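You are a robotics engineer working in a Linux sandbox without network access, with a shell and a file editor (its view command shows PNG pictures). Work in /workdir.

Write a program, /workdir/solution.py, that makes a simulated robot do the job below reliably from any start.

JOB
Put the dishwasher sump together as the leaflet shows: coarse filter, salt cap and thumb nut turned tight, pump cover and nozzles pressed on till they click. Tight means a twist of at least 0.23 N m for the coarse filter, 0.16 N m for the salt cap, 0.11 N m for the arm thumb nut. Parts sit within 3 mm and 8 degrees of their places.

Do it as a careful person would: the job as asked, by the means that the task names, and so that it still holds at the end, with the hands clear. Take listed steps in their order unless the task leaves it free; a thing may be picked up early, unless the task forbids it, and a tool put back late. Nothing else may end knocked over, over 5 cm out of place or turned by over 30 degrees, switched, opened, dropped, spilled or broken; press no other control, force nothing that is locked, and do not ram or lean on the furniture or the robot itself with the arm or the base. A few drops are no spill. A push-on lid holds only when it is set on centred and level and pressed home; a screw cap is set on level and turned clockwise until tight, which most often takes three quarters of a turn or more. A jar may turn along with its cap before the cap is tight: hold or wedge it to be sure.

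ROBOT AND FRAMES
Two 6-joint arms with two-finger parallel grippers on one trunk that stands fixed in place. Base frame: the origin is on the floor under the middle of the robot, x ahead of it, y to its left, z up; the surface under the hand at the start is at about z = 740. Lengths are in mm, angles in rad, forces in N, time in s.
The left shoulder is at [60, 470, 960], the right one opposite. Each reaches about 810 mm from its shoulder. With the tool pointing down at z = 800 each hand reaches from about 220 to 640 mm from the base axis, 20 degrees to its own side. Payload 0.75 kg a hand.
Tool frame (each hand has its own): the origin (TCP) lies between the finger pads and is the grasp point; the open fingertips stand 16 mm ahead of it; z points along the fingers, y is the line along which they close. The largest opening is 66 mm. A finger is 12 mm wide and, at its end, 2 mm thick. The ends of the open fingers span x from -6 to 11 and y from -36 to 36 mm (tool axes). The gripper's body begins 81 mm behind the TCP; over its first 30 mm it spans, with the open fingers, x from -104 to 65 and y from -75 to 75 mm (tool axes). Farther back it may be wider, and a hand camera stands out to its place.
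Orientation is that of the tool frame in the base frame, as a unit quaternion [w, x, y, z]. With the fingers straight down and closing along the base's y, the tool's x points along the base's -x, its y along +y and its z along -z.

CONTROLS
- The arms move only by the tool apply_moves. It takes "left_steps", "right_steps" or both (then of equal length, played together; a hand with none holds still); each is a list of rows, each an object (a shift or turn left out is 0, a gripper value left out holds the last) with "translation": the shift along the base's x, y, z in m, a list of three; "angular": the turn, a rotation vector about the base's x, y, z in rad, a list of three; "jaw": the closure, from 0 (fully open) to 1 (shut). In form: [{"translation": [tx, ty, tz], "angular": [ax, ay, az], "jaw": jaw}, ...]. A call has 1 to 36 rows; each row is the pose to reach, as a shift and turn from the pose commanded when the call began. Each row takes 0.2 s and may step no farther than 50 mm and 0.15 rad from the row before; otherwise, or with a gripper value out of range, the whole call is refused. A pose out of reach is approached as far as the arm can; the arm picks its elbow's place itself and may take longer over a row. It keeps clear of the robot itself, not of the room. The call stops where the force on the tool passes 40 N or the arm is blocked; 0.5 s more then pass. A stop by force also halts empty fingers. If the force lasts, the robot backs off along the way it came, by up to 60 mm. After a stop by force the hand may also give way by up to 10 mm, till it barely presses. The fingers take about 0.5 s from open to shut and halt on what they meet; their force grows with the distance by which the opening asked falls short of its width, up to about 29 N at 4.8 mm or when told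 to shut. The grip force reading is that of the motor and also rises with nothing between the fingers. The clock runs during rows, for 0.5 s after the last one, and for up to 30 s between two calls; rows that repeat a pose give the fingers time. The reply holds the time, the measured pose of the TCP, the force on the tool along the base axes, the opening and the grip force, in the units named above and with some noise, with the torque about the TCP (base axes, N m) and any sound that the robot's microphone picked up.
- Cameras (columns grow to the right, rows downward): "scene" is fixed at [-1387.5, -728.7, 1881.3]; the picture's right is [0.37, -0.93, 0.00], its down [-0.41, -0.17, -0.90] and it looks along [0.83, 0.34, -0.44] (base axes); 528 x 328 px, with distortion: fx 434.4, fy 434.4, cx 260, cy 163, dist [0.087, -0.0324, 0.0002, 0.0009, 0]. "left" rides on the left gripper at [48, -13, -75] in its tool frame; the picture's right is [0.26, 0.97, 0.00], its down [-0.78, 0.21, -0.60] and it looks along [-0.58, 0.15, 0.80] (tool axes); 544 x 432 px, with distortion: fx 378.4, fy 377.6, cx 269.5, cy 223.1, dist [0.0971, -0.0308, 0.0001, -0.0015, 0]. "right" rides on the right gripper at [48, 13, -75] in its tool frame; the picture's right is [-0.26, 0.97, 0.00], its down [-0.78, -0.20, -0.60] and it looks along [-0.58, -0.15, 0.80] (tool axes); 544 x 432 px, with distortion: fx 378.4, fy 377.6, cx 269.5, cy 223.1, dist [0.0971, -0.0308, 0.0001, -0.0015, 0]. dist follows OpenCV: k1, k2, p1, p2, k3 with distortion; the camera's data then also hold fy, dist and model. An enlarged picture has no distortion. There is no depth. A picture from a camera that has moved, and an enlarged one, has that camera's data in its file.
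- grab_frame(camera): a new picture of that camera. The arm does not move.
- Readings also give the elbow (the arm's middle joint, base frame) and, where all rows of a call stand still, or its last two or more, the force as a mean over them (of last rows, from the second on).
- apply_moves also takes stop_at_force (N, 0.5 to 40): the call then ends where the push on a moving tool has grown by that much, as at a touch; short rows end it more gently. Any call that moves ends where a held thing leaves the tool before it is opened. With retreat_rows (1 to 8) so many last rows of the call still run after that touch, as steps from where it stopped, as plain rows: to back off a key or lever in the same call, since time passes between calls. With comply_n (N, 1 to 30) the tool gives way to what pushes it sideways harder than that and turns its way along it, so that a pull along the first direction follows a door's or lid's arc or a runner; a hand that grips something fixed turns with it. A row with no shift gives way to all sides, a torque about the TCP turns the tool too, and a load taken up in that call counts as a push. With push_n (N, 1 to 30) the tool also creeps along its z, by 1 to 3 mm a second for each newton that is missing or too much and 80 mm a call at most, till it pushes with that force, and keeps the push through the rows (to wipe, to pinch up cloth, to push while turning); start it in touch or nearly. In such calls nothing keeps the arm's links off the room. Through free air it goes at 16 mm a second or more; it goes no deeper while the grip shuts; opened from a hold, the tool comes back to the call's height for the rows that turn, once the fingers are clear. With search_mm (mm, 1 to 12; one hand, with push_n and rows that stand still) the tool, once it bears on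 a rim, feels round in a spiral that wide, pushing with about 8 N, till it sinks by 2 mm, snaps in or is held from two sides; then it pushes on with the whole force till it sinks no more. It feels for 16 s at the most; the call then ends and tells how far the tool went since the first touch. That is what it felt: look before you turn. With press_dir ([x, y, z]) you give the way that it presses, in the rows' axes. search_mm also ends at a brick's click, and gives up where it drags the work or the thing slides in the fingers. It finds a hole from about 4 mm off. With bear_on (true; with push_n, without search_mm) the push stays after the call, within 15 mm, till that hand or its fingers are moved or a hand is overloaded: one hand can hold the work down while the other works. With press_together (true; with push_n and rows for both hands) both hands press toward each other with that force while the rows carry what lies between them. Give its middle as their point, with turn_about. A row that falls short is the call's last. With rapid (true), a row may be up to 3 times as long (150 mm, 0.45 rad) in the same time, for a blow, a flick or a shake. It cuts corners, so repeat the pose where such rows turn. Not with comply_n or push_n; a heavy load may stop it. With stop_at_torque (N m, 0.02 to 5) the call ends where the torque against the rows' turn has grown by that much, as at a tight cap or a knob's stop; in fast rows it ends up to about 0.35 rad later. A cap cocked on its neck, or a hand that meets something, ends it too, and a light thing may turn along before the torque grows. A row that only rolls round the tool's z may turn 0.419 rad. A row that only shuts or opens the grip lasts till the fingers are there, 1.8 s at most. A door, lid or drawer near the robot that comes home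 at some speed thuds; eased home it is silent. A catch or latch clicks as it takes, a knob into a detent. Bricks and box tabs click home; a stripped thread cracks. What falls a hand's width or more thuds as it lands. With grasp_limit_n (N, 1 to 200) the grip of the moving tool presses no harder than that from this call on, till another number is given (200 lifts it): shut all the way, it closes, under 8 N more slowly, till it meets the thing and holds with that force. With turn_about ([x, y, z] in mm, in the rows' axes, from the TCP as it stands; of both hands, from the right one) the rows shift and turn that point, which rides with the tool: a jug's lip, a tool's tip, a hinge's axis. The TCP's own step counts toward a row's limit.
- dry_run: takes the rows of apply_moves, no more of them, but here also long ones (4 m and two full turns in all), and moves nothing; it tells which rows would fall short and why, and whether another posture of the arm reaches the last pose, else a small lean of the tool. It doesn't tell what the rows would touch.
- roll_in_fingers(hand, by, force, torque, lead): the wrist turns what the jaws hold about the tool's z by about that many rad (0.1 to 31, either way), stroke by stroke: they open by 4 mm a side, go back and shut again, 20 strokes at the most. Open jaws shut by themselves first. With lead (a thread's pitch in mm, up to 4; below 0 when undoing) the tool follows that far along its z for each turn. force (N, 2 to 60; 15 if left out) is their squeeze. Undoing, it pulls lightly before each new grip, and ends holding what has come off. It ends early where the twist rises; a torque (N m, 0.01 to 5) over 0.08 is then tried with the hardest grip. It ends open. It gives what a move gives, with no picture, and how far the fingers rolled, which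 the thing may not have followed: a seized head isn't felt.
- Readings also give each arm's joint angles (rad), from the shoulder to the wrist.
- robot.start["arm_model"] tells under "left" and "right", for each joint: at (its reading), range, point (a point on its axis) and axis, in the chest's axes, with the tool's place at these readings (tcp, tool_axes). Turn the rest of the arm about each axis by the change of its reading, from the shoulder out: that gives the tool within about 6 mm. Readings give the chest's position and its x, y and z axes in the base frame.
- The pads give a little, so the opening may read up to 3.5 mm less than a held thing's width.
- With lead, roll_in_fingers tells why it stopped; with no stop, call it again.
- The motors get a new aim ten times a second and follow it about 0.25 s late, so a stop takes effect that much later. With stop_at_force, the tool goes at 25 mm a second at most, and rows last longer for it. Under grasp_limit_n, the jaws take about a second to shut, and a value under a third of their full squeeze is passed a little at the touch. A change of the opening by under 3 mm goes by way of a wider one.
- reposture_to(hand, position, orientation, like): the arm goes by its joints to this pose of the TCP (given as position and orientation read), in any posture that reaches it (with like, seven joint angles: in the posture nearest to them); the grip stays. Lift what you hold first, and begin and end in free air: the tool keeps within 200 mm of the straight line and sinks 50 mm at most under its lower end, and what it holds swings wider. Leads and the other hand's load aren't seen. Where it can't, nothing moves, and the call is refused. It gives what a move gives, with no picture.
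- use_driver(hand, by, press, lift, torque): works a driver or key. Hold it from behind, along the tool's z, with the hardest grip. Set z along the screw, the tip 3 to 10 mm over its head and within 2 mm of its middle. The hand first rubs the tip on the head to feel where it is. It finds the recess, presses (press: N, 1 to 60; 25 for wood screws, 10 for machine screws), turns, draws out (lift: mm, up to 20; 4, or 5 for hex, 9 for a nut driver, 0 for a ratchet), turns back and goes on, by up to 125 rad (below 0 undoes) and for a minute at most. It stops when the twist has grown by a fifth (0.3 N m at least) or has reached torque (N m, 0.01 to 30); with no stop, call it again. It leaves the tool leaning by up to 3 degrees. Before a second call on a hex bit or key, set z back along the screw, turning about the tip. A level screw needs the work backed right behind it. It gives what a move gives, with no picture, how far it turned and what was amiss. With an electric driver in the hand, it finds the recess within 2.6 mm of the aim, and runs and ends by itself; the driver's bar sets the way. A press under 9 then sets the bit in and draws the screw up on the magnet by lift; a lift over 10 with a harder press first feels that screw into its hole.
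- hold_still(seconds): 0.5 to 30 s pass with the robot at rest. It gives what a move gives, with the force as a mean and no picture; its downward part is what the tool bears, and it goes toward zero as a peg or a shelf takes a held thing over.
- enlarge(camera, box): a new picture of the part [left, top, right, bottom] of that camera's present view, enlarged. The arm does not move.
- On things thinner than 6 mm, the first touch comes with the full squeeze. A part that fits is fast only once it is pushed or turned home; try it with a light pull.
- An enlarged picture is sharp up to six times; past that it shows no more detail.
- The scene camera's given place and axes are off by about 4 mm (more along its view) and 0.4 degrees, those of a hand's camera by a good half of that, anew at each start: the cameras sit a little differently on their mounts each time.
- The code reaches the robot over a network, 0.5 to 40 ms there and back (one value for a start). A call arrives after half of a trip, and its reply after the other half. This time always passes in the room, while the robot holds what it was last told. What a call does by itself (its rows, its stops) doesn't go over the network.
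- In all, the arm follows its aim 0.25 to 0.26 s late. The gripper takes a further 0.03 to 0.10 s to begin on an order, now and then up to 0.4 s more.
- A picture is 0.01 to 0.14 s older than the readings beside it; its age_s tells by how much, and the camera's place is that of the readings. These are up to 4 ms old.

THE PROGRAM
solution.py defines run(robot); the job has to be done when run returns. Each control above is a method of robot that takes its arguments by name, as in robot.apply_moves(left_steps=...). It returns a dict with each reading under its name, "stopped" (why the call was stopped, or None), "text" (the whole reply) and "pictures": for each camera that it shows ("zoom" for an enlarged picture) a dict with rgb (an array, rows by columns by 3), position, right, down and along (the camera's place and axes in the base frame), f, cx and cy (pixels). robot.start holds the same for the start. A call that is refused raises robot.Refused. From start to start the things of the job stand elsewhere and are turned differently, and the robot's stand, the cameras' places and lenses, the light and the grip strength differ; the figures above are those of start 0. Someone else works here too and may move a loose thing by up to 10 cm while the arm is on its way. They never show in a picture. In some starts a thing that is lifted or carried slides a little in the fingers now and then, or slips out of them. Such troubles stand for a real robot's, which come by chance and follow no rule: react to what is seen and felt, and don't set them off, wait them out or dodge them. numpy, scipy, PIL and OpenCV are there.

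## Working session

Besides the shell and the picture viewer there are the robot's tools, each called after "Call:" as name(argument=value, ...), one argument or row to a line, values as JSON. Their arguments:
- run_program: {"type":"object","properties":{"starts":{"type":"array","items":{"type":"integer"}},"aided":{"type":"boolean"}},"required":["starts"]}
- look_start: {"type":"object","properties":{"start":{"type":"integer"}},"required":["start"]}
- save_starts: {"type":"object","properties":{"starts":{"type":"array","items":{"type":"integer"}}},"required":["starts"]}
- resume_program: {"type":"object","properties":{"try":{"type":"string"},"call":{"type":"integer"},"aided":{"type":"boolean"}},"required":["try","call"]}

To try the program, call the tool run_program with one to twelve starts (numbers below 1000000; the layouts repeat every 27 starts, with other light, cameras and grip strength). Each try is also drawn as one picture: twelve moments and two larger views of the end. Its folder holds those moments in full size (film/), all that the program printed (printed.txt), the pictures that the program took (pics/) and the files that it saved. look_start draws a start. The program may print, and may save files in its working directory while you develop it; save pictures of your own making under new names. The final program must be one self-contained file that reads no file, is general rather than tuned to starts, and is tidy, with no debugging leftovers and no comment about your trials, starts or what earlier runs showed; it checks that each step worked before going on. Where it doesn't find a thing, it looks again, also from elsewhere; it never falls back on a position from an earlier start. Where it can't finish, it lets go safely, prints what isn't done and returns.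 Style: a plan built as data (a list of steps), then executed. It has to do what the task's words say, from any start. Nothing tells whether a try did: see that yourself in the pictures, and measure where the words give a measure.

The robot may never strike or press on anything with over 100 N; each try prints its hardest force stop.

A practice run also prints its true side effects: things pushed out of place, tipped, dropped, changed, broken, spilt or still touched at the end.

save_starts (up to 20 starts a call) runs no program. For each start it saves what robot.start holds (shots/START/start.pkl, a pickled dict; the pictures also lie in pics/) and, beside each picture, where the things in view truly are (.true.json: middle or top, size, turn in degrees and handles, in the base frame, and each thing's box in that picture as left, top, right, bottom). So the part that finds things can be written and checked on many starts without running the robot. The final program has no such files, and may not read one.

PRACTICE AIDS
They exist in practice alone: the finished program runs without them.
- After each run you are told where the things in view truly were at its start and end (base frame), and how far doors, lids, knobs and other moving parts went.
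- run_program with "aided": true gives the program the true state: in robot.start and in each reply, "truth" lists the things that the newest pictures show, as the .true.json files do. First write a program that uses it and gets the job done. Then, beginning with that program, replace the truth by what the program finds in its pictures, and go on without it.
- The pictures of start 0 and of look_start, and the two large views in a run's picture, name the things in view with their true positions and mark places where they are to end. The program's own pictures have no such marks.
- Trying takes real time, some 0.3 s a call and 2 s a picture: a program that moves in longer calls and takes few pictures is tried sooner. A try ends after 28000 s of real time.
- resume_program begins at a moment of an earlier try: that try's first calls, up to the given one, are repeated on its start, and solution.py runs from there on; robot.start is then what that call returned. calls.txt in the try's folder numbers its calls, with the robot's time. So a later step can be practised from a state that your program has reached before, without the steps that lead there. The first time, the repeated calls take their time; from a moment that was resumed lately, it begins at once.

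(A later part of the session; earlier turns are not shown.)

```bash
cd /workdir && cat src/i_work.py src/k_skills.py
```

```text
# ---------------------------------------------------------------- moving about the table

class Cell:
    """The robot at its table."""

    def __init__(self, robot):
        self.robot, self.world = robot, World()
        self.eyes = Eyes(self.world)
        self.hands = [Hand(robot, self.world, side) for side in ("left", "right")]
        self.fixed = np.full(Room.SIZE, TABLE - 1, np.float32)

    def solids(self, *without):
        without = (*without, *(hand.held for hand in self.hands))
        return [(thing.shape, thing.pose()) for thing in self.eyes.things if thing not in without]

    def room(self, *without):
        return Room(self.fixed, self.solids(*without))

    @staticmethod
    def cloud(hand):
        """The points of a hand and of what it holds."""
        points, shares = hand_points(hand.side, round(max(hand.width, hand.opening)))
        if hand.held:
            load = carry(hand.held.frame, hand.held.shape.skeleton)
            points, shares = np.vstack([points, load]), np.r_[shares, np.ones(len(load))]
        return points, np.maximum(shares, 0.7)

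    @staticmethod
    def raised(hand, joints, height):
        """The joints for the same tool at that height, drawn toward the shoulder where it doesn't reach."""
        tool = hand.arm.tool(joints + hand.errors)
        inward = unit((hand.arm.shoulder - tool[:3, 3]) * (1, 1, 0))
        for back in range(0, 200, 3):
            lifted = hand.solve(shifted(tool, max(0, height - tool[2, 3]) * UP + back * inward))
            if hand.arm.allows(lifted) or not back and height <= tool[2, 3]:
                return lifted
        return joints

    def rise(self, hand, height):
        start = hand.pose()[2, 3]
        steps = np.linspace(0, height, int(height / 9) + 2)[1:]
        self.check(hand, hand.follow([self.raised(hand, hand.joints, start + step) for step in steps]))

    @staticmethod
    def check(hand, stopped):
        if hand.robbed:
            raise Lost(hand.held)
        if stopped:
            raise Trouble(f"the {hand.side} arm was stopped: {stopped}")

    def travel(self, hand, tool, rest=3):
        """Park the other hand, then go to a pose."""
        other = self.hands[hand is self.hands[0]]
        self.park(other)
        self.go(hand, tool, rest)

    def go(self, hand, tool, rest):
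        """Go up as far as needed, over, and down to a pose."""
        room, cloud, goal = self.room(), self.cloud(hand), hand.solve(tool)
        if not np.isfinite(goal).all():
            raise Trouble(f"the {hand.side} hand doesn't reach")
        heights = hand.pose()[2, 3], tool[2, 3]
        for level in np.arange(min(heights), max(*heights, 1000) + 20, 15):
            first, last = self.raised(hand, hand.joints, level), self.raised(hand, goal, level)
            over = np.linspace(first, last, int(max(abs(last - first) / (0.03, 0.04, 0.05, 0.1, 0.1, 0.15))) + 2)
            if all(room.hand_clearance(hand, joints, cloud) >= 15 for joints in over):
                break
        up = [self.raised(hand, hand.joints, height) for height in np.arange(level, heights[0] + 1, -28)[::-1]]
        down = [self.raised(hand, goal, height) for height in np.arange(level, heights[1] + 1, -28)]
        stopped = hand.follow([*up, *down, goal], rest)
        trace("travel", hand=hand, level=level, tool=tool)
        self.check(hand, stopped)

    def park(self, hand):
        tool = pose((330, math.copysign(420, hand.arm.shoulder[1]), 1080), DOWN)
        if math.dist(hand.pose()[:3, 3], tool[:3, 3]) > 50:
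            self.go(hand, tool, rest=0)

    def vantage(self, hand, target, distance, azimuth, tilt=0.0):
        """A clear pose, as near as can be to the given one, from which the camera sees a point above the fingers."""
        room, cloud = self.room(), self.cloud(hand)
        radial = math.atan2(*(target - hand.arm.shoulder)[1::-1])
        azimuth = radial if azimuth is None else azimuth
        options = itertools.product((0, 30, 60, 100, 150, 220), (0, 0.3, 0.6, 1), np.arange(-0.3, 1.0, 0.1))
        for farther, swing, lean in sorted(options, key=lambda o: o[0] / 150 + o[1] + abs(o[2] - tilt)):
            axes = turn(UP * (azimuth + swing * wrap(radial - azimuth))) @ turn((0, -lean, 0)) @ DOWN
            eye = pose(axes=axes) @ hand.camera.frame
            tool = pose(target - carry(eye, (distance + farther) * unit(np.array([0, -0.28, 1]))), axes)
            if hand.reaches(tool) and room.hand_clearance(hand, hand.solve(tool), cloud) >= 15:
                return tool
        raise Trouble(f"the {hand.side} hand has no place to look from")

    def overlook(self, hand, eye, target):
        """A clear pose with the camera at this place, or nearer to the shoulder, and the target above the fingers."""
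        room, cloud = self.room(), self.cloud(hand)
        sight = turn((math.atan(0.2), 0, 0))
        for back in range(0, 300, 15):
            place = eye + back * unit((hand.arm.shoulder - eye) * (1, 1, 0))
            along = unit(target - place)
            right = unit(np.cross(along, (0, 1, 0)))
            options = []
            for roll in np.radians(np.arange(0, 360, 15)):
                axes = np.c_[right, np.cross(along, right), along] @ turn(UP * roll) @ sight.T
                tool = pose(place, axes) @ inverse(hand.camera.frame)
                joints = hand.solve(tool)
                if hand.arm.allows(joints) and abs(joints[3]) < 1.3 and room.hand_clearance(hand, joints, cloud) >= 15:
                    options.append((abs(joints[5]) + 2 * abs(joints[3]), tool))
            if options:
                return min(options, key=lambda option: option[0])[1]
        raise Trouble(f"the {hand.side} hand has no place to look from")

    def nearest(self, thing):
        return min(self.hands, key=lambda hand: math.dist(hand.arm.shoulder, thing.pose()[:3, 3]))

    def view(self, hand, thing, azimuth=None, tilt=0.0):
        """Go where a thing is seen from near by."""
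        distance = np.clip(3 * thing.shape.radius, 135, 230)
        self.travel(hand, self.vantage(hand, carry(thing.pose(), thing.shape.middle), distance, azimuth, tilt))

    def inspect(self, hand, thing, slack, azimuth=None, tilt=0.0):
        self.view(hand, thing, azimuth, tilt)
        return self.eyes.sight(hand, self.eyes.zoom(hand, thing), thing, slack)

# ---------------------------------------------------------------- taking, setting, pressing, turning

FINGERTIPS = np.array([3.0, 0, 15])


class Skills:
    """What a hand can do with a part."""

    def __init__(self, cell):
        self.cell, self.eyes = cell, cell.eyes

    def close_on(self, thing, leg, look=True):
        """Come down over a thing and shut the fingers on it."""
        hand, grip = leg.hand, leg.grip
        hand.opening = grip.opening(leg.way)
        hover = min(45, max(14, thing.shape.skeleton[:, 2].max() - grip.tips + 7))
        self.cell.travel(hand, shifted(leg.tool(thing), hover * UP), rest=1)
        if look and not self.eyes.sight(hand, self.eyes.zoom(hand, thing), thing, NUDGED, 0.3):
            raise Lost(thing)
        tool = leg.tool(thing)
        hand.lower(tool, FINGERTIPS, 1.0, 5)
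        miss = carry(tool, FINGERTIPS) - carry(hand.pose(), FINGERTIPS)
        if np.linalg.norm(miss[:2]) > 3.5 or miss[2] < -3.5:
            hand.shunned.append(hand.solve(tool))
            raise Trouble(f"the fingers did not get down round the {thing.name}")
        hand.grip(0.0, 4)
        trace("shut", hand=hand, thing=thing, width=hand.width, expected=grip.width(leg.way), miss=miss)
        if abs(hand.width - grip.width(leg.way) + 0.8) > 3:
            raise Lost(thing)

    def take(self, thing, leg):
        hand, grip = leg.hand, leg.grip
        hand.opening = grip.opening(leg.way)
        if not self.cell.inspect(hand, thing, NUDGED, yaw_of(thing.pose()) + leg.way, leg.tilt):
            raise Lost(thing)
        self.close_on(thing, leg)
        contact = pose((*grip.at, grip.tips + 2), yaw=leg.way)
        frame = inverse(hand.pose()) @ thing.pose()
        frame[1, 3] -= (frame @ contact)[1, 3]
        thing.put(hand, frame, [1.0, 0.15, 0.7, 0.012, 0.03, 0.02], contact)
        hand.hold(thing)
        self.cell.rise(hand, 25)
        self.check_hold(hand)
        trace("held", thing=thing, change=deg(twist_of(inverse(frame @ contact) @ thing.frame @ contact)))

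    def check_hold(self, hand):
        """Feel and see that the part is still between the fingers, and how it sits there."""
        thing, picture = hand.held, self.eyes.zoom(hand, hand.held, 1.25)
        if hand.robbed:
            raise Lost(thing)
        if self.eyes.sight(hand, picture, thing, SLID, 0.35) is False:
            pivot = pose(FINGERTIPS - 3 * UP, turn((-math.pi / 2, 0, 0)))
            self.eyes.sight_turned(hand, picture, thing, pivot, range(-60, 61, 10), SLID)

    def let_go(self, hand, parent):
        thing = hand.held
        hand.relax()
        thing.hand_to(parent)
        thing.loosen([0.7, 0.7, 1.5, 0.02, 0.02, 0.02])
        hand.held, hand.clicked = None, False
        hand.grip(min(FULL_OPENING, hand.clasp + 10))
        self.cell.rise(hand, 25)

    def set_down(self, hand, spot):
        """Stand the held part on the table, without pressing: a light part would spring away."""
        thing = hand.held
        self.cell.travel(hand, shifted(spot @ inverse(thing.frame), 16 * UP), rest=1)
        self.check_hold(hand)
        goal = shifted(spot @ inverse(thing.frame), 6 * UP)
        hand.lower(goal, thing.frame[:3, 3], 3.0, 2)
        hand.enter(goal, thing.frame[:3, 3], TABLE, TABLE + 1.8)
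        self.let_go(hand, self.eyes.table)
        x, y, _ = thing.frame[:3, 3]
        thing.put(self.eyes.table, pose((x, y, 0), yaw=yaw_of(thing.frame)), [2, 2, 0.05, 0.001, 0.001, 0.04])

    def put_away(self, hand):
        """Stand the held part on the roomiest spot that the hand reaches as it holds it."""
        room, cloud, options = self.cell.room(), self.cell.cloud(hand), []
        for spot, yaw in itertools.product(free_spots(room, hand.held.shape, [hand], math.pi), ALL_ROUND):
            tool = spot @ pose(yaw=yaw) @ inverse(hand.held.frame)
            if hand.reaches(tool) and hand.reaches(shifted(tool, 30 * UP)):
                joints = hand.solve(tool)
                options.append((room.hand_clearance(hand, joints, cloud, 4) - abs(joints[5]), spot @ pose(yaw=yaw)))
        if not options:
            raise Trouble(f"there is no room to put the {hand.held.name} down")
        self.set_down(hand, max(options, key=lambda option: option[0])[1])

    def insert(self, hand, step, base, yaw):
        """Bring the held part over its seat and let it down, or press it on. Tell how far over the seat it ends."""
        thing, seat, entry = hand.held, pose(step.seat, yaw=yaw), step.entry

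        def tool(height, aside=(0, 0, 0)):
            return shifted(base.pose() @ seat, height * UP + aside) @ inverse(thing.frame)

        upright, wanted = thing.frame, hand.solve(tool(0))
        for attempt, stray in enumerate((0, 0, 1.3, 1.3, 1.3, 2.5, 2.5)):
            for _ in range(2):
                self.cell.travel(hand, tool(entry + 19))
                if self.eyes.sight_mount(hand, hand.look(), base) is False:
                    raise Lost(base)
                self.check_hold(hand)
                if thing.frame[:3, 2] @ upright[:3, 2] < math.cos(0.22):
                    raise Trouble(f"the {thing.name} has tipped in the fingers")
                if np.linalg.norm(turn_of(inverse(hand.pose()) @ tool(0))) < 0.03:
                    break
            goal = tool(entry + 5, stray * heading(2.1 * attempt))
            floor, foot = (base.pose() @ seat)[2, 3], thing.frame[:3, 3]
            hand.lower(goal, foot, 0.8, 4)
            if attempt and step.click: hand.look(); trace("truth", thing=thing)
            entered = hand.enter(goal, foot, floor + entry, floor + max(entry - 3.5, 1.5))
            if entered and entry:
                hand.sink(foot, floor + min(-1, step.leeway - 1.5), 7)
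            trace("entered", thing=thing, entered=entered, entry=entry, clicked=hand.clicked,
                  off=deg(twist_of(inverse(base.pose() @ seat) @ thing.pose())))
            over = thing.pose()[2, 3] - floor
            if hand.clicked or entered and (over < step.leeway or attempt > 2) and (not step.click or self.press(hand)):
                return over
            hand.look(); trace("truth", thing=thing)
            self.cell.rise(hand, 12)
        hand.shunned.append(wanted)
        raise Trouble(f"the {thing.name} does not go on")

    @staticmethod
    def press(hand):
        """Push the held part down, harder and harder, till it clicks or slides off."""
        lowest = hand.held.pose()[2, 3] - 7
        for _ in range(4):
            if hand.clicked or hand.held.pose()[2, 3] < lowest or hand.steer([hand.joints], 3.0):
                break
            trace("press", clicked=hand.clicked, force=hand.force, z=hand.held.pose()[2, 3])
        return hand.clicked

    @staticmethod
    def stroke(hand, axis, length, shift, twist, felt):
        """Turn the held part clockwise about an upright axis that shifts so far meanwhile, adding to the twists felt.
        Tell whether it got tight."""
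        start, ways = inverse(axis) @ hand.pose(), SINKING
        for angle in np.linspace(0, length, max(4, int(length / 0.2)) + 1)[1:]:
            joints = hand.solve(axis @ pose(shift * angle / length - 0.4 * angle * UP, yaw=-angle) @ start)
            if not np.isfinite(joints).all():
                break
            aims, ways = hand.lead([joints], 2.0, 0.006, ways)
            if hand.play(aims[1:]):
                break
            along = hand.pose()[:3, 2]
            felt.append(hand.torque @ along / along[2])
            trace("turn", angle=math.degrees(angle), felt=felt[-1])
            rise = np.subtract(felt[-3:], np.median([0] * 5 + felt[:-3]))
            if angle > 0.35 and len(rise) == 3 and rise.mean() > twist + 0.09 and rise.min() > 0.7 * twist:
                return True
        return False

    def tighten(self, thing, base, middle, grip, twist):
        """Turn a part, stroke by stroke, till it is felt to be tight in two strokes running. Tell the last hand."""
        router = Router(self.cell.hands, self.cell.room(thing), grip)
        felt, home = {hand: [] for hand in self.cell.hands}, carry(base.pose(), (*middle, 0))
        tight = unseen = 0
        for _ in range(32):
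            hand = thing.parent
            if hand is base:
                leg = router.best_stroke(thing.pose())
                if leg is None:
                    break
                hand, length = leg.hand, -leg.yaw
                self.close_on(thing, leg, look=False)
                hand.hold(thing)
            else:
                length = router.stroke_length(hand, pose(thing.pose()[:3, 3]), hand.pose())
            axis = pose((*carry(base.pose(), (*middle, 0))[:2], thing.pose()[2, 3]))
            trace("stroke", hand=hand, thing=thing, height=axis[2, 3] - TABLE)
            back = np.clip(0.3 * (home - axis[:3, 3]) * (1, 1, 0), -1.2, 1.2)
            tight = tight + 1 if self.stroke(hand, axis, max(length, 0.3), back, twist, felt[hand]) else 0
            self.let_go(hand, base)
            thing.put(base, pose((*middle, thing.frame[2, 3]), yaw=yaw_of(thing.frame)), [0.2, 0.2, 1.5, 0.003, 0.003, 0.1])
            base.loosen(NUDGED / 3, pose((*middle, 0)))
            whole = hand.look()
            unseen = 0 if self.eyes.sight(hand, whole, base, NUDGED) else unseen + 1
            self.eyes.sight(hand, whole, thing)
            if unseen > 4 or unseen and tight:
                unseen = 0
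                if self.cell.inspect(hand, base, 2 * NUDGED) is False:
                    raise Lost(base)
            trace("truth", thing=thing)
            if tight == 2:
                return hand
        raise Trouble(f"the {thing.name} does not get tight")

    def swing(self, thing, leg, goal):
        """Turn a thing on its seat till it has that yaw there, or the opposite one."""
        hand, base, seat = leg.hand, thing.parent, thing.frame
        self.close_on(thing, leg, look=False)
        self.eyes.sight_spun(hand, hand.look(), thing)
        axis, angle = pose(thing.pose()[:3, 3]), wrap(goal - yaw_of(thing.frame), math.pi)
        hand.hold(thing)
        start = inverse(axis) @ hand.pose()
        path = [hand.solve(axis @ pose(yaw=yaw) @ start) for yaw in np.linspace(0, angle, int(abs(angle) / 0.06) + 3)[1:]]
        hand.follow(list(itertools.takewhile(lambda joints: np.isfinite(joints).all(), path)) or [hand.joints])
        self.let_go(hand, base)
        thing.put(base, pose(seat[:3, 3], yaw=yaw_of(thing.frame)), SPUN)

    def drag(self, thing, leg, shift):
        """Slide a thing over the table. It sticks and slips, so the pull is raised by small steps."""
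        hand, grip = leg.hand, leg.grip
        self.close_on(thing, leg, look=False)
        hand.hold(thing)
        goal = shifted(hand.pose(), shift)
        stopped = hand.glide(goal, 4)
        for _ in range(9):
            miss = (goal[:3, 3] - hand.pose()[:3, 3]) * (1, 1, 0)
            trace("drag", miss=miss, F=hand.force, lag=np.degrees(hand.aim - hand.joints))
            if stopped or miss @ unit(shift) < 5:
                break
            stopped = hand.steer(hand.line(shifted(hand.pose(), 4 * unit(miss)), 2))
        self.let_go(hand, self.eyes.table)
        x, y, _ = thing.frame[:3, 3]
        thing.put(self.eyes.table, pose((x, y, 0), yaw=yaw_of(thing.frame)), [4, 4, 0.05, 0.001, 0.001, 0.1], pose((*grip.at, 0)))
        if not self.cell.inspect(hand, thing, NUDGED, yaw_of(thing.pose()) + leg.way, leg.tilt):
            raise Lost(thing)
```

```bash
cd /workdir && cat src/l_find.py
```

```text
# ---------------------------------------------------------------- finding things in pictures from above

@dataclass(frozen=True)
class Look:
    """How a thing shows from above."""

    colour: tuple
    period: float = 0.1         # the turn after which it looks the same
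    heights: tuple = (0,)       # at which its foot may stand
    lowest: float = 0.0         # edges below this height are too faint to count

    def crests(self, shape):
        points, ways = shape.crests
        return points[points[:, 2] >= self.lowest], ways[points[:, 2] >= self.lowest]


LOOKS = {
    "sump": Look(GREY, 2 * math.pi),
    "spray arm": Look((198, 196, 193), math.pi),
    "flat screen": Look((148, 143, 133), 2 * math.pi),
    "seal": Look((67, 59, 50), heights=(9, 0)),
    "coarse filter": Look((65, 146, 146), math.pi),
    "salt cap": Look((98, 166, 99)),
    "fine filter": Look((247, 238, 228)),
    "pump cover": Look((255, 248, 233)),
    "bearing ring": Look((223, 90, 83)),
    "blue nozzle": Look((86, 116, 176)),
    "orange nozzle": Look((236, 138, 63)),
    "thumb nut": Look((108, 107, 106)),
    "impeller": Look((245, 228, 187), lowest=20),
}

# Where the left camera stands, and the point of the table that it looks at. The right one mirrors it.
OUTLOOKS = [((330, 170, 1130), (500, 20)), ((290, 40, 1100), (340, 30)), ((370, 110, 1110), (280, 130)),
            ((320, 220, 1200), (385, 310)), ((260, 300, 1110), (340, 250)), ((390, 330, 1120), (270, 300)),
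            ((320, 420, 1200), (385, 310)), ((320, 520, 1200), (385, 310)), ((330, 500, 1110), (330, 340)),
            ((440, 490, 1110), (480, 300)), ((560, 400, 1110), (620, 280)), ((420, 240, 1140), (520, 380)),
            ((560, 130, 1110), (640, 40)), ((480, 300, 1060), (560, 20))]


class View:
    """A picture of a hand, kept with the joints at which it was taken."""

    def __init__(self, hand, picture):
        self.hand, self.picture, self.joints, self.width = hand, picture, hand.joints, hand.width
        self.matrix = np.r_[np.c_[np.diag(picture.focal), picture.centre], [UP]]

    @cached_property
    def straight(self):
        return cv2.undistort(self.picture.smooth(0.7), self.matrix, self.picture.lens).round().astype(np.uint8)

    @cached_property
    def clear(self):
        """Where the undistorted picture shows neither the fingers nor its border."""
        with self.recalled() as hand:
            clear = np.isinf(self.depths(Eyes.fingers(hand))) & self.straight.any(2)
        return cv2.erode(clear.astype(np.uint8), np.ones((11, 11)), borderValue=0)

    def depths(self, things, step=4):
        """The depth of these things (shape, pose in the camera) at each pixel of the undistorted picture."""
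        width, height = self.picture.size
        pixels = np.mgrid[:height:step, :width:step][::-1].reshape(2, -1).T + (step - 1) / 2
        depth = cast_all(things, np.c_[(pixels - self.picture.centre) / self.picture.focal, np.ones(len(pixels))])[0]
        return cv2.resize(depth.reshape(-(-height // step), -1), (int(width), int(height)), interpolation=cv2.INTER_NEAREST)

    def blank(self, solids):
        """Leave these solids out of the view."""
        seen = inverse(self.camera())
        covered = np.isfinite(self.depths([(shape, seen @ frame) for shape, frame in solids]))
        self.clear = self.clear * (1 - cv2.dilate(covered.astype(np.uint8), np.ones((9, 9))))

    def camera(self):
        return self.hand.arm.tool(self.joints + self.hand.errors) @ self.hand.camera.frame

    @contextmanager
    def recalled(self):
        """The hand, as it stood for this picture."""
        hand, now = self.hand, (self.hand.joints, self.hand.width)
        hand.joints, hand.width = self.joints, self.width
        yield hand
        hand.joints, hand.width = now

    def homography(self, height):
        """From the (column, row) of the map of the table, at a height over it, to the picture."""
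        cells = np.array([[0, Room.CELL, Room.CORNER[0]], [Room.CELL, 0, Room.CORNER[1]], [0, 0, TABLE + height], [0, 0, 1]])
        return self.matrix @ inverse(self.camera())[:3] @ cells

    def plan(self, image, height):
        """An image as large as the picture, laid onto the level plane at a height over the table."""
        flags = cv2.INTER_LINEAR | cv2.WARP_INVERSE_MAP
        return cv2.warpPerspective(image.astype(np.float32), self.homography(height), Room.SIZE[::-1], flags=flags)


def colour_gap(seen, expected):
    """How far a colour is from the expected one, in spreads; brightness counts less than hue."""
    seen, expected = np.log(np.add(seen, 16)), np.log(np.add(expected, 16))
    hue = expected - expected.mean()
    return math.hypot((seen - expected).mean() / 0.3, np.linalg.norm(seen - seen.mean() - hue) / (0.09 + 0.25 * np.linalg.norm(hue)))


def correlate(field, points, ways):
    """For each cell, how well the edges of a field suit these points round it, whose edges face these ways."""
    cells = np.round(points[:, :2] / Room.CELL).astype(int)
    reach, angles = int(abs(cells).max()), 2 * np.arctan2(ways[:, 1], ways[:, 0])
    kernel = np.zeros((2 * reach + 1, 2 * reach + 1, 2), np.float32)
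    np.add.at(kernel, tuple(cells.T + reach), np.c_[np.cos(angles), np.sin(angles)])
    return cv2.matchTemplate(cv2.copyMakeBorder(field, *[reach] * 4, cv2.BORDER_CONSTANT), kernel, cv2.TM_CCORR)


class Chart:
    """The edges and colours that some views agree on, at each height over the table."""

    def __init__(self, views, blur=0.8, gains=None, doubt=0.5):
        self.views, self.blur, self.gains, self.doubt = views, blur, gains, doubt
        self.levels = {}

    def level(self, height):
        if height not in self.levels:
            self.levels[height] = [part.astype(np.float16) for part in self.layer(height)]
        edges, colours = self.levels[height]
        return edges.astype(np.float32), colours

    def layer(self, height):
        """For each cell: how clearly an edge runs through it (cosine and sine of twice its normal), and the colour."""
        edges, colours = np.zeros((*Room.SIZE, 2), np.float32), np.zeros((*Room.SIZE, 3), np.float32)
        count = np.full((*Room.SIZE, 1), 0.01, np.float32)
        for view in self.views:
            flat, seen = view.plan(view.straight, height), view.plan(view.clear, height)
            dx, dy = (cv2.Sobel(flat, -1, *way, scale=1 / 8) for way in ((0, 1), (1, 0)))
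            xx, yy, xy = (cv2.GaussianBlur(np.einsum("ijk,ijk->ij", *pair) * seen, (0, 0), self.blur)
                          for pair in ((dx, dx), (dy, dy), (dx, dy)))
            edges += np.dstack([xx - yy, 2 * xy]) * (seen / (xx + yy + 60 / self.blur))[..., None]
            colours += flat * seen[..., None] * (self.gains[view.hand] if self.gains else 1)
            count += seen[..., None]
        return edges / (count + self.doubt), colours / count

    def matches(self, name):
        """The poses at which a thing may stand, the likeliest first."""
        look, shape, found = LOOKS[name], SHAPES[name], []
        points, ways = look.crests(shape)
        yaws = np.arange(0, look.period, 0.05 if shape.radius > 100 else 0.1)
        for height in look.heights:
            levels = np.round((points[:, 2] + height) / 3).astype(int) * 3
            bands = [(self.level(level), levels == level) for level in np.unique(levels)]
            best, turns = np.zeros((2, *Room.SIZE), np.float32)
            for yaw in yaws:
                score = sum(correlate(edges, carry(pose(yaw=yaw), points[here]), carry(pose(yaw=yaw), ways[here]))
                            for (edges, _), here in bands) / len(points)
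                turns[score > best], best = yaw, np.maximum(best, score)
            for cell in np.argwhere((best == cv2.dilate(best, np.ones((7, 7)))) & (best > 0.08)):
                frame = pose((*(Room.CORNER + Room.CELL * cell), TABLE + height), yaw=turns[tuple(cell)])
                inner = np.array(Room.cells(carry(frame, points + 1.8 * ways)))
                seen = np.median(np.vstack([colours[tuple(inner[:, here])] for (_, colours), here in bands]).astype(float), 0)
                gap = colour_gap(seen, look.colour) if self.gains else 0
                found.append((best[tuple(cell)] * math.exp(-gap * gap / 5), frame))
        found = [match for match in found if 225 < match[1][0, 3] < 830 and abs(match[1][1, 3]) < 490]
        return sorted(found, key=lambda match: -match[0])

    def rims(self):
        """The middle, radius and height of each level circle that is seen."""
        heights, radii = np.arange(0, 135, 3), np.arange(8, 33, 2)
        circle = np.array([heading(angle) for angle in np.radians(np.arange(0, 360, 3))])
        best, sizes = np.zeros((2, len(heights), *Room.SIZE), np.uint8)
        for k, height in enumerate(heights):
            edges = self.layer(height)[0]
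            scores = np.array([correlate(edges, radius * circle, circle) for radius in radii]) / len(circle)
            best[k], sizes[k] = 250 * scores.max(0).clip(0, 1), radii[scores.argmax(0)]
        peaks = np.argwhere((best == maximum_filter(best, (7, 9, 9))) & (best > 130))
        return [(Room.CORNER + Room.CELL * np.array([i, j]), int(sizes[k, i, j]), heights[k]) for k, i, j in peaks]


class Finder:
    """Looks over the table, and finds the sump, the parts and what else stands there."""

    def __init__(self, cell, names):
        self.cell, self.eyes, self.gains, self.obstacles = cell, cell.eyes, {}, []
        self.all = [Thing(cell.world, name, self.eyes.table, np.eye(4), np.zeros(6)) for name in names]
        self.rest = Thing(cell.world, "seal rest", self.eyes.table, np.eye(4), np.zeros(6))
        self.sump, = (thing for thing in self.all if thing.name == "sump")

    def survey(self):
        """Look over the whole table. Until its other things are known, the hands keep high over all of it."""
        self.cell.fixed[:] = TABLE + 125
        for hand in self.cell.hands:
            self.eyes.sight_fingers(hand, hand.whole)
        views = self.overview()
        self.calibrate(views)
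        self.balance(views)
        self.find_all(Chart(views, gains=self.gains))
        for view in views:
            view.blank(self.cell.solids())
        self.obstacles = Chart(views, doubt=1.2).rims()
        trace("obstacles", found=self.obstacles)
        self.map_obstacles()

    def overview(self, near=None, count=None):
        """Pictures from all outlooks, or from so many that look nearest to a place."""
        stands = [(hand, np.multiply(eye, (1, side, 1)), np.multiply((*target, TABLE), (1, side, 1)))
                  for hand, side in zip(self.cell.hands, (1, -1)) for eye, target in OUTLOOKS]
        order, views = range(len(stands)), []
        if count:
            order = sorted(sorted(order, key=lambda k: math.dist(stands[k][2][:2], near[:2]))[:count])
        for hand, eye, target in (stands[k] for k in order):
            self.cell.travel(hand, self.cell.overlook(hand, eye, target), 2)
            views.append(View(hand, hand.look()))
            trace("view", view=views[-1])
        return views

    def map_obstacles(self):
        """Put a post over each rim that is no part of the job."""
        places = np.moveaxis(np.indices(Room.SIZE), 0, -1) * Room.CELL + Room.CORNER
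        self.cell.fixed[:] = TABLE - 1
        for middle, radius, height in self.obstacles:
            inside = np.linalg.norm(places - middle, axis=2) < max(radius + 5, 24)
            self.cell.fixed[inside] = np.maximum(self.cell.fixed[inside], TABLE + max(height + 6, 40))

    def stand(self, thing, frame, spread):
        """Count a thing as standing on the table at this pose."""
        thing.put(self.eyes.table, inverse(self.eyes.table.frame) @ frame, [spread, spread, 0.05, 0.001, 0.001, spread / 75])
        self.eyes.forget(thing)
        self.eyes.things.append(thing)

    def find_all(self, chart):
        for thing in self.all:
            if thing not in self.eyes.things:
                self.find(thing, chart, 5, 0.5)

    def find(self, thing, chart, tries, enough):
        """Look from near by at the likeliest places of a thing, and take the best. Tell whether it was seen there."""
        others = [other for other in self.eyes.things if other.parent is self.eyes.table and other is not self.rest]
        taken = Room(np.zeros(Room.SIZE, np.float32), [(other.shape, other.pose()) for other in others]).grown[0] > 0
        free = ((score, frame) for score, frame in chart.matches(thing.name)
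                if taken[Room.cells(carry(frame, 0.6 * thing.shape.crests[0]))].mean() < 0.3)
        best, lead = None, 0
        for score, frame in itertools.islice(free, tries):
            if enough > 0.62 or score < 0.7 * lead:
                break
            share, view = self.examine(thing, frame)
            if share > enough:
                best, enough, lead = (frame, view), share, max(lead, score)
        if best is None:
            return False
        frame, view = best
        self.stand(thing, frame, 3)
        with view.recalled() as hand:
            self.eyes.sight(hand, view.picture, thing)
            if frame[2, 3] > TABLE + 5:
                self.stand(self.rest, shifted(thing.pose(), (TABLE - frame[2, 3]) * UP), 1)
                self.eyes.sight_spun(hand, view.picture, self.rest)
        return True

    def examine(self, thing, frame):
        """The share of a thing's edges seen at a pose (none if the colour there is wrong), and the view."""
        self.stand(thing, frame, 3)
        hand = self.cell.nearest(thing)
        self.cell.view(hand, thing)
        picture = self.eyes.zoom(hand, thing)
        fit = self.eyes.measure(hand, picture, thing)
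        self.eyes.forget(thing)
        points, ways = LOOKS[thing.name].crests(thing.shape)
        colour = np.median(picture.sample(picture.project(carry(fit.frame, points + 1.8 * ways))), 0) * self.gains[hand]
        trace("candidate", thing=thing, at=frame[:3, 3], share=fit.share, colour=colour, gap=colour_gap(colour, LOOKS[thing.name].colour))
        return fit.share * (colour_gap(colour, LOOKS[thing.name].colour) < 3 and fit.count >= 12), View(hand, picture)

    def seek(self, thing, near=None):
        """Look anew for a missing thing: first round the place where it was, then everywhere."""
        if thing in self.eyes.things and (thing is self.sump or thing.parent is not self.eyes.table):
            if self.cell.inspect(self.cell.nearest(thing), thing, NUDGED):
                return
        self.eyes.forget(thing)
        for count, tries, enough in ((7, 3, 0.55), (None, 6, 0.48))[near is None:]:
            if self.find(thing, Chart(self.overview(near, count), gains=self.gains), tries, enough):
                self.obstacles = [rim for rim in self.obstacles if math.dist(rim[0], thing.pose()[:2, 3]) > 12]
                return self.map_obstacles()
        raise Trouble(f"the {thing.name} is not to be found")

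    def anchor(self, view):
        """Search one view for the sump, and take it in. Tell whether it was there."""
        shape, seen = self.sump.shape, inverse(view.camera())
        for _, frame in Chart([view], 2).matches("sump")[:2]:
            doubt = covariance([3, 3, 9, 0.05, 0.05, 0.05], pose(shape.middle))
            with view.recalled() as hand:
                fit = fit_shape(view.picture, shape, seen @ frame, doubt, self.eyes.fingers(hand))
                trace("anchor", share=fit.share, count=fit.count)
                if fit.share > 0.62 and fit.count > 150:
                    if self.sump not in self.eyes.things:
                        self.stand(self.sump, frame, 40)
                    self.eyes.accept(hand, view.picture, self.sump, fit, np.zeros(6))
                    return True
        return False

    def calibrate(self, views):
        """The sump, seen from many sides, tells how far each arm's joints are off."""
        views = list(views)
        for hand in self.cell.hands:
            first = next((view for view in views if view.hand is hand and self.anchor(view)), None)
            if first is None:
                raise Trouble(f"the {hand.side} hand doesn't see the sump")
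            views.remove(first)
        for least in (300, 200, 120, 60):
            for view in list(views):
                with view.recalled() as hand:
                    fit = self.eyes.measure(hand, view.picture, self.sump)
                    if fit.count > least and fit.share > 0.62:
                        self.eyes.accept(hand, view.picture, self.sump, fit, np.zeros(6))
                        views.remove(view)
        trace("calibrated", left=len(views))

    def balance(self, views):
        """The grey of the sump tells how each camera renders colours."""
        top = self.sump.shape.relief
        deck = Room.cells(carry(self.sump.pose(), top[abs(top[:, 2] - DECK) < 0.1]))
        for hand in self.cell.hands:
            colours = Chart([view for view in views if view.hand is hand]).layer(DECK)[1][deck]
            self.gains[hand] = np.float32(GREY / np.median(colours[colours.min(1) > 0], 0))
```

```bash
cd /workdir && cat src/e_world.py src/f_hand.py src/g_eyes.py
```

```text
# ---------------------------------------------------------------- what is known, and how well (a Kalman filter)

def adjoint(frame):
    """Turns a twist given in a frame into the same twist in that frame's parent."""
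    axes = frame[:3, :3]
    return np.block([[axes, np.cross(np.eye(3), frame[:3, 3]) @ axes], [np.zeros((3, 3)), axes]])


def covariance(spread, about):
    """The covariance of twists that spread so far along and round the axes of a frame."""
    return adjoint(about) @ np.diag(np.square(spread)) @ adjoint(about).T


class World:
    """The joint errors of both arms and the poses of all things, with their common covariance."""

    def __init__(self):
        self.members, self.doubt = [], np.zeros((0, 0))

    def admit(self, member, spread):
        """Take in a member with six unknowns, and tell where they stand among all."""
        self.members.append(member)
        self.doubt = np.pad(self.doubt, (0, 6))
        slots = slice(len(self.doubt) - 6, len(self.doubt))
        self.loosen(slots, spread)
        return slots

    def loosen(self, slots, spread, about=np.eye(4)):
        self.doubt[slots, slots] += covariance(spread, about)

    def between(self, base, thing):
        """A thing's pose in another, and how its twist depends on the unknowns."""
        (here, here_slopes), (there, there_slopes) = base.locate(), thing.locate()
        frame = inverse(here) @ there
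        return frame, there_slopes - adjoint(inverse(frame)) @ here_slopes

    def learn(self, base, thing, frame, weight, pull=np.zeros(6)):
        """Take in a measure of a thing's pose in another; the weight is its inverse covariance."""
        change = np.zeros(len(self.doubt))
        for _ in range(3):
            expected, slopes = self.between(base, thing)
            gain = self.doubt @ slopes.T @ np.linalg.inv(np.eye(6) + weight @ slopes @ self.doubt @ slopes.T)
            step = gain @ (weight @ (twist_of(inverse(expected) @ frame) + slopes @ change) + pull) - change
            for member in self.members:
                member.correct(step[member.slots])
            change += step
        self.doubt -= gain @ weight @ slopes @ self.doubt
        self.doubt = (self.doubt + self.doubt.T) / 2


class Thing:
    """Something with a pose in its parent: the room (None), a hand or another thing."""

    def __init__(self, world, name, parent, frame, spread):
        self.world, self.name, self.parent, self.frame = world, name, parent, frame
        self.slots = world.admit(self, spread)

    @property
    def shape(self):
        return SHAPES[self.name]

    def locate(self):
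        if self.parent is None:
            frame, slopes = self.frame, np.zeros((6, len(self.world.doubt)))
        else:
            frame, slopes = self.parent.locate()
            frame, slopes = frame @ self.frame, adjoint(inverse(self.frame)) @ slopes
        slopes[:, self.slots] += np.eye(6)
        return frame, slopes

    def pose(self):
        return self.frame if self.parent is None else self.parent.pose() @ self.frame

    def correct(self, twist):
        self.frame = self.frame @ nudge(twist)

    def loosen(self, spread, about=np.eye(4)):
        self.world.loosen(self.slots, spread, about)

    def hand_to(self, parent):
        """From now on it rides with another parent."""
        frame, slopes = self.world.between(parent, self)
        mapping = np.eye(len(self.world.doubt))
        mapping[self.slots] = slopes
        self.parent, self.frame, self.world.doubt = parent, frame, mapping @ self.world.doubt @ mapping.T

    def put(self, parent, frame, spread, about=np.eye(4)):
        """Forget where it was: it is about here."""
        self.parent, self.frame = parent, frame
        self.world.doubt[self.slots], self.world.doubt[:, self.slots] = 0, 0
        self.loosen(spread, about)

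# ---------------------------------------------------------------- one hand: moving it past the joints' friction

DOWN = np.diag([-1.0, 1.0, -1.0])
FULL_OPENING = 66.0
ROLL = np.array([0, 0, 0, 0, 0, 1.0])
STILL, SINKING = np.zeros(6, int), np.array([0, 1, 0, 0, 0, 0])       # the ways that the joints go


def between_poses(start, end, share):
    axes = turn(share * turn_of(end[:3, :3] @ start[:3, :3].T)) @ start[:3, :3]
    return pose(start[:3, 3] + share * (end[:3, 3] - start[:3, 3]), axes)


class Hand:
    """Poses given to and by a hand are true ones; joints are as the motors read them."""

    STIFFNESS = np.array([135, 265, 227, 75, 70, 8.0]) * 1000       # N mm for a radian
    WIGGLE = 0.026

    def __init__(self, robot, world, side):
        self.robot, self.world, self.side = robot, world, side
        self.arm = Arm(side, robot.start)
        self.errors = np.zeros(6)
        self.slots = world.admit(self, np.radians([1.2, 1.0, 1.0, 2.5, 2.0, 2.8]))
        model = robot.start["arm_model"][side]
        tool = pose(np.add(model["tcp"], robot.start["chest position"]),
                    Rotation.from_matrix(np.transpose(model["tool_axes"])).as_matrix())
        self.whole = Picture(robot.start["pictures"][side])
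        self.mount = inverse(tool) @ self.whole.read
        self.camera = Thing(world, "camera", self, self.mount, [1.6, 1.6, 2.5, 0.004, 0.004, 0.004])
        self.trims, self.opening, self.clicked = np.zeros(3), FULL_OPENING, False
        self.held, self.clasp, self.shunned = None, 0.0, []
        self.note(robot.start)
        self.aim = self.joints
        self.reset()

    def locate(self):
        tool, slopes = self.pose(), np.zeros((6, len(self.world.doubt)))
        slopes[:, self.slots] = np.kron(np.eye(2), tool[:3, :3].T) @ self.arm.slopes(self.joints + self.errors)
        return tool, slopes

    def pose(self):
        return self.arm.tool(self.joints + self.errors)

    def correct(self, change):
        self.errors = self.errors + change

    def solve(self, tool):
        return self.arm.solve(tool) - self.errors

    def reaches(self, tool):
        return self.arm.allows(self.solve(tool))

    def note(self, reply):
        self.reply, self.joints = reply, self.arm.reading(reply)
        self.width = reply[self.side + "_width"]
        self.force = np.array(reply[self.side + "_wrist_force"])
        self.torque = np.array(reply[self.side + "_ft_torque"])

    def reset(self):
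        """Give the arm an absolute aim where it stands, so that its commanded pose is known."""
        self.aim = self.joints + self.lag(self.joints, STILL)
        tool = self.arm.tool(self.aim)
        orientation = np.roll(Rotation.from_matrix(tool[:3, :3]).as_quat(), 1)
        try:
            self.note(self.robot.reposture_to(hand=self.side, position=tool[:3, 3].tolist(), orientation=orientation.tolist()))
        except self.robot.Refused:
            self.aim = self.joints

    def lag(self, joints, ways):
        """How far the aim has to lead each joint that goes up (1), down (-1) or stays (0)."""
        lever = np.linalg.norm(self.arm.frames(joints)[5][:2, 3] - self.arm.shoulder[:2]) / 1000
        middle = np.array([0, -0.1 - 2.65 * lever, -0.39, 0, 0, 0])
        half = np.array([0.14, 0.26 + 1.67 * lever, 0.39, 0.04, 0.1, 0])
        return np.radians(middle + ways * half) + self.trims[ways[1]] * np.eye(6)[1]

    def play(self, aims, openings=None, **options):
        """Send these joint aims as rows, with more rows where they lie far apart. Tell why it stopped, if it did."""
        rows, last = [], self.aim
        for aim, opening in zip(aims, [self.opening] * len(aims) if openings is None else openings):
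            steps = np.array([self.arm.slopes(joints) @ (aim - last) for joints in np.linspace(last, aim, 4)])
            count = int((np.linalg.norm(steps.reshape(4, 2, 3), axis=2) / (42, 0.115)).max()) + 1
            rows += [(last + (aim - last) * (k + 1) / count, opening) for k in range(count)]
            last = aim
        while rows:
            start, steps = self.arm.tool(self.aim), []
            while rows and len(steps) < 36 and (not steps or np.linalg.norm(steps[-1]["angular"]) < 2.2):
                self.aim, self.opening = rows.pop(0)
                tool = self.arm.tool(self.aim)
                steps.append({"translation": ((tool[:3, 3] - start[:3, 3]) / 1000).tolist(),
                              "angular": turn_of(tool[:3, :3] @ start[:3, :3].T).tolist(),
                              "jaw": float(np.clip(1 - self.opening / FULL_OPENING, 0, 1))})
            try:
                self.note(self.robot.apply_moves(**{self.side + "_steps": steps}, **options))
            except self.robot.Refused as refusal:
                self.reset()
                return str(refusal)
            self.clicked |= "heard: snap" in self.reply["text"]
            stopped = self.reply["stopped"] or "out of reach" in self.reply["text"] and "out of reach"
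            if stopped:
                self.reset()
                return stopped
        return None

    def lead(self, path, push=0.0, least=7e-4, ways=STILL):
        """The aims that take the joints along a path, with a push downward (N), and the ways they last go."""
        aims, mark = [], self.joints
        for joints in path:
            moved = abs(joints - mark) > least
            ways, mark = np.where(moved, np.sign(joints - mark), ways).astype(int), np.where(moved, joints, mark)
            if not aims:
                aims.append(self.joints + self.lag(self.joints, ways) + self.pushing(self.joints, push))
            aims.append(joints + self.lag(joints, ways) + self.pushing(joints, push))
        return aims, ways

    def pushing(self, joints, force):
        """How far the aim has to lead the joints for that push downward (N)."""
        return -force * self.arm.slopes(joints)[2] / self.STIFFNESS

    def wiggled(self, aims):
        """The robot lets its joints' aims stray until the tool's turn is half a degree off; a roll clears that."""
        aims = [*aims, aims[-1]]
        return [aim + self.WIGGLE * ROLL * ((len(aims) - k + 1) % 2) for k, aim in enumerate(aims)]

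    def follow(self, path, rest=1):
        """Go along a path of joints in free air, and learn from the miss in height how large the friction is."""
        aims, ways = self.lead(path)
        aims = self.wiggled(aims)
        stopped = self.play(aims + aims[-1:] * rest)
        if rest and not stopped:
            rise = self.arm.slopes(self.joints)[2]
            self.trims[ways[1]] += 0.3 * np.clip(rise @ (path[-1] - self.joints), -3, 3) / rise[1]
        return stopped

    def line(self, tool, step, start=None):
        start = self.pose() if start is None else start
        count = int(math.dist(start[:3, 3], tool[:3, 3]) / step) + 1
        return [self.solve(between_poses(start, tool, (k + 1) / count)) for k in range(count)]

    def glide(self, tool, step=12.0, rest=1):
        return self.follow(self.line(tool, step), rest)

    def steer(self, path, push=0.0, rest=1, **options):
        """Go along a path with the aim leading the joints as it does now, and a further push downward (N)."""
        lead = self.aim - self.joints
        aims = self.wiggled([joints + lead + self.pushing(joints, push) for joints in path])
        return self.play(aims + aims[-1:] * rest, **options)

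    def centred(self, joints, tool, point):
        """These joints, with the light wrist turned so that a point of the tool is over its place in a pose."""
        frame, slopes = self.arm.tool(joints + self.errors), self.arm.slopes(joints + self.errors)[:, 3:]
        shifts = slopes[:2] + np.cross(slopes[3:].T, frame[:3, :3] @ point).T[:2]
        wanted = np.r_[(carry(tool, point) - carry(frame, point))[:2], 20 * turn_of(tool[:3, :3] @ frame[:3, :3].T)]
        return joints + np.r_[0, 0, 0, np.linalg.lstsq(np.vstack([shifts, 20 * slopes[3:]]), wanted, rcond=None)[0]]

    def lower(self, tool, point, tolerance, tries):
        """Come down to a pose from just above, with a point of the tool kept over its place."""
        slack = (self.joints + self.lag(self.joints, SINKING) - self.aim)[1]
        if slack > 0.006:
            self.play([self.aim + (slack - 0.002) * SINKING] * 2)
        due = carry(self.pose(), point)[2]
        for _ in range(tries):
            miss = carry(tool, point) - carry(self.pose(), point)
            trace("lower", miss=miss)
            drop = min(0.0, max(miss[2], 0.6 * miss[2] - 1.5))
            joints = self.solve(shifted(self.pose(), drop * UP))
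            arrived, blocked = miss[2] > -1 and np.linalg.norm(miss[:2]) < tolerance, carry(self.pose(), point)[2] > due + 11
            if arrived or blocked or not np.isfinite(joints).all():
                return
            joints, due = self.centred(joints, tool, point), due + drop
            if self.steer([(self.joints + joints) / 2, joints][int(drop > -5):]):
                return

    def enter(self, tool, point, rim, level):
        """Creep down by the shoulder alone, the wrist keeping a point over its place, past a rim to a level.
        Tell whether it got there."""
        due = carry(self.pose(), point)[2]
        while True:
            height = carry(self.pose(), point)[2]
            trace("enter", over=height - level, behind=height - due, force=self.force, miss=(carry(tool, point) - carry(self.pose(), point))[:2])
            if height <= level or height - due > (7 if height < rim + 2.5 else 14) or self.clicked:
                return height <= level or self.clicked
            step = -2.5 * SINKING / self.arm.slopes(self.joints)[2, 1]
            due -= 2.5
            if self.steer([self.centred(self.joints + step / 2, tool, point) + step / 2]):
                return False

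    def sink(self, point, floor, patience):
        """Go straight down till a point of the tool is as low as the floor, or trails its aim by the patience (mm)."""
        first, lead, asked = self.pose(), self.aim - self.joints, 0.0
        while True:
            height = carry(self.pose(), point)[2]
            behind = asked - (carry(first, point)[2] - height)
            trace("sink", over=height - floor, behind=behind, force=self.force, aside=(carry(self.pose(), point) - carry(first, point))[:2])
            if height <= floor or behind > patience or self.clicked:
                return
            asked += np.clip(height - floor - behind, 3.5, 14)
            aim = self.solve(shifted(first, -asked * UP)) + lead
            if not np.isfinite(aim).all() or self.play(self.wiggled([aim]) + [aim]):
                return

    def relax(self):
        """Stop pushing."""
        self.play([self.joints + self.lag(self.joints, STILL)] * 2)

    def hold(self, thing):
        """Count a thing as held from now on."""
        if thing.parent is not self:
            thing.hand_to(self)
        self.held, self.clasp, self.clicked = thing, self.width, False

    @property
    def robbed(self):
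        """Whether what it held is gone from between the fingers."""
        return self.held is not None and self.width < self.clasp - 4

    def grip(self, opening, rows=3, **options):
        self.play([self.aim] * rows, [opening] * rows, **options)

    def look(self, box=None):
        """A new picture from this hand, whole or enlarged; it also tells where the joints are just now."""
        if box is None:
            picture = self.whole = Picture(self.robot.grab_frame(camera=self.side)["pictures"][self.side])
        else:
            picture = Picture(self.robot.enlarge(camera=self.side, box=box)["pictures"]["zoom"])
        self.joints = self.arm.solve(picture.read @ inverse(self.mount))
        return picture

# ---------------------------------------------------------------- measuring things in the hands' pictures

TABLE = 740.0
NUDGED = np.array([2.5, 2.5, 0, 0, 0, 0.03])                # how far a thing on the table may have moved unseen
SLID = np.array([1.5, 1.5, 1.5, 0.05, 0.05, 0.05])          # the same for one in the fingers, or just let go of
SPUN = np.array([0.2, 0.2, 0.1, 0.005, 0.005, 0.08])        # and for the spray arm on its spindle
EXACT = np.array([0.2, 0.2, 0.3, 0.003, 0.003, 0.02])


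class Trouble(Exception):
    """Something did not work."""


class Lost(Trouble):
    """A thing is not where it was thought to be."""

    def __init__(self, thing):
        super().__init__(f"the {thing.name} is not where it was")
        self.thing = thing


class Eyes:
    """Keeps the things seen so far and measures them anew."""

    def __init__(self, world):
        self.world, self.things = world, []
        self.table = Thing(world, "table", None, pose((0, 0, TABLE)), [0, 0, 0.5, 0, 0, 0])

    def named(self, name):
        return [thing for thing in self.things if thing.name == name]

    def forget(self, thing):
        self.things = [other for other in self.things if other is not thing]

    @staticmethod
    def fingers(hand):
        """The shapes of a hand's own fingers, with their poses in its camera."""
        return [(shape(hand.width), inverse(hand.camera.frame)) for shape in (finger_shape, knuckle_shape)]

    def scenery(self, hand, shape, frame, but=None):
        """The fingers and the things that may hide a shape or lie behind it, with their poses in the camera."""
        found, view = self.fingers(hand), inverse(hand.camera.pose())
        middle = carry(frame, shape.middle)
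        for thing in self.things:
            there = view @ thing.pose()
            centres = np.array([middle, carry(there, thing.shape.middle)])
            sizes = np.arcsin(np.minimum(np.array([shape.radius, thing.shape.radius]) / np.linalg.norm(centres, axis=1), 1))
            if thing is not but and math.acos(min(1.0, unit(centres[0]) @ unit(centres[1]))) < sizes.sum():
                found.append((thing.shape, there))
        return found

    @staticmethod
    def floor(picture, shape, frame):
        """The covariance of a fit's twists that no number of edges takes away, since the shapes are not exact."""
        middle = carry(frame, shape.middle)
        distance = np.linalg.norm(middle)
        blur = 0.04 + 0.2 * distance / picture.focal[0]
        way = frame[:3, :3].T @ middle / distance
        floor = np.diag(np.square([blur] * 3 + [2 * blur / shape.radius + 0.012 * (shape.radius < 70)] * 3))
        floor[:3, :3] += np.outer(way, way) * (2 * blur * distance / shape.radius) ** 2
        return adjoint(pose(shape.middle)) @ floor @ adjoint(pose(shape.middle)).T

    def measure(self, hand, picture, thing, slack=np.zeros(6)):
        """Fit a thing in a picture. It may have moved by the slack (six twists) since it was last known."""
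        frame, slopes = self.world.between(hand.camera, thing)
        doubt = slopes @ self.world.doubt @ slopes.T + np.diag(np.square(slack)) + self.floor(picture, thing.shape, frame)
        return fit_shape(picture, thing.shape, frame, doubt, self.scenery(hand, thing.shape, frame, thing))

    def accept(self, hand, picture, thing, fit, slack):
        """Take a fit in. The thing counts as moved where the fit is not to be explained otherwise."""
        soften = np.linalg.inv(np.eye(6) + fit.weight @ self.floor(picture, thing.shape, fit.frame))
        weight, pull = soften @ fit.weight, soften @ fit.pull
        expected, slopes = self.world.between(hand.camera, thing)
        doubt, urge = slopes @ self.world.doubt @ slopes.T, weight @ twist_of(inverse(expected) @ fit.frame) + pull
        still, moved = (urge @ spread @ np.linalg.solve(np.eye(6) + weight @ spread, urge)
                        for spread in (doubt, doubt + np.diag(np.square(slack))))
        thing.loosen(np.multiply(slack, 1 if moved - still > 10 else 0.03))
        self.world.learn(hand.camera, thing, fit.frame, weight, pull)
        return moved - still

    def sight(self, hand, picture, thing, slack=np.zeros(6), enough=0.42):
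        """Measure a thing and take that in, if enough of its edges are there. Tell whether they are;
        None if too little of it is in view to tell."""
        fit = self.measure(hand, picture, thing, slack)
        seen = fit.share >= enough and fit.count >= 12
        surprise = self.accept(hand, picture, thing, fit, slack) if seen else 0
        trace("sight", hand=hand, picture=picture, thing=thing, fit=fit, seen=seen, surprise=surprise)
        return seen or (None if fit.count < max(40, 0.8 * thing.shape.radius) else False)

    def sight_mount(self, hand, picture, base):
        """Measure what a part goes on, and what that sits on in turn. Tell whether it is seen."""
        if base.parent is self.table:
            return self.sight(hand, picture, base, NUDGED)
        self.sight(hand, picture, base.parent, NUDGED)
        return self.sight(hand, picture, base, SPUN, 0.6) or self.sight_spun(hand, picture, base)

    def sight_turned(self, hand, picture, thing, pivot, angles, slack):
        """Measure a thing that may have turned by any of these angles about the z axis of a pivot in its parent."""
        start, options = thing.frame, []
        for angle in sorted(np.radians(angles), key=abs):
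            thing.frame = pivot @ pose(yaw=angle) @ inverse(pivot) @ start
            fit = self.measure(hand, picture, thing, slack)
            options.append((fit.share - 0.02 * abs(angle) - 3 / (fit.count + 1), thing.frame))
            if options[-1][0] > 0.7:
                break
        merit, frame = max(options, key=lambda option: option[0])
        thing.frame = start
        if merit < 0.48:
            return False
        thing.put(thing.parent, frame, slack)
        return self.sight(hand, picture, thing)

    def sight_spun(self, hand, picture, thing):
        return self.sight_turned(hand, picture, thing, thing.frame, range(-90, 90, 9), SPUN)

    def zoom(self, hand, thing, margin=1.5):
        """An enlarged picture of a thing, or the whole view if its middle is not in it."""
        whole = hand.whole
        middle = carry(inverse(hand.camera.pose()) @ thing.pose(), thing.shape.middle)
        if middle[2] < 20 or not whole.holds(whole.project(middle)):
            return hand.look()
        half = np.clip(margin * thing.shape.radius * whole.focal[0] / middle[2], 45, whole.size[1] / 2) * whole.size / whole.size[1]
        centre = np.clip(whole.project(middle), half, whole.size - half)
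        return hand.look([int(round(value)) for value in (*(centre - half), *(centre + half))])

    def sight_fingers(self, hand, picture):
        """The dark fingers against what lies behind them tell how the camera sits on its mount."""
        shape, knuckles = finger_shape(hand.width), knuckle_shape(hand.width)
        prior, slopes = self.world.between(hand.camera, hand)
        frame, stiffness = prior, np.linalg.inv(slopes @ self.world.doubt @ slopes.T)
        for reach in (22, 14, 8, 5, 3):
            outline = Outline(picture, shape, frame, [(knuckles, frame)])
            outline.select(~outline.known)
            inside = cast_all([(shape, frame)], picture.rays(outline.pixels() + outline.normals))[2] >= 0
            outline.change, outline.known = np.where(inside[:, None], -1.0, 1.0) * np.ones(3), np.ones(len(inside), bool)
            fit = outline.adjust(reach, prior, stiffness)
            frame = fit.frame
        trace("fingers", hand=hand, picture=picture, fit=fit)
        if fit.share > 0.5:
            soften = np.linalg.inv(np.eye(6) + fit.weight @ np.diag(np.square([0.2, 0.15, 0.3, 0.003, 0.003, 0.003])))
            self.world.learn(hand.camera, hand, fit.frame, soften @ fit.weight, soften @ fit.pull)
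        return fit.share > 0.5
```

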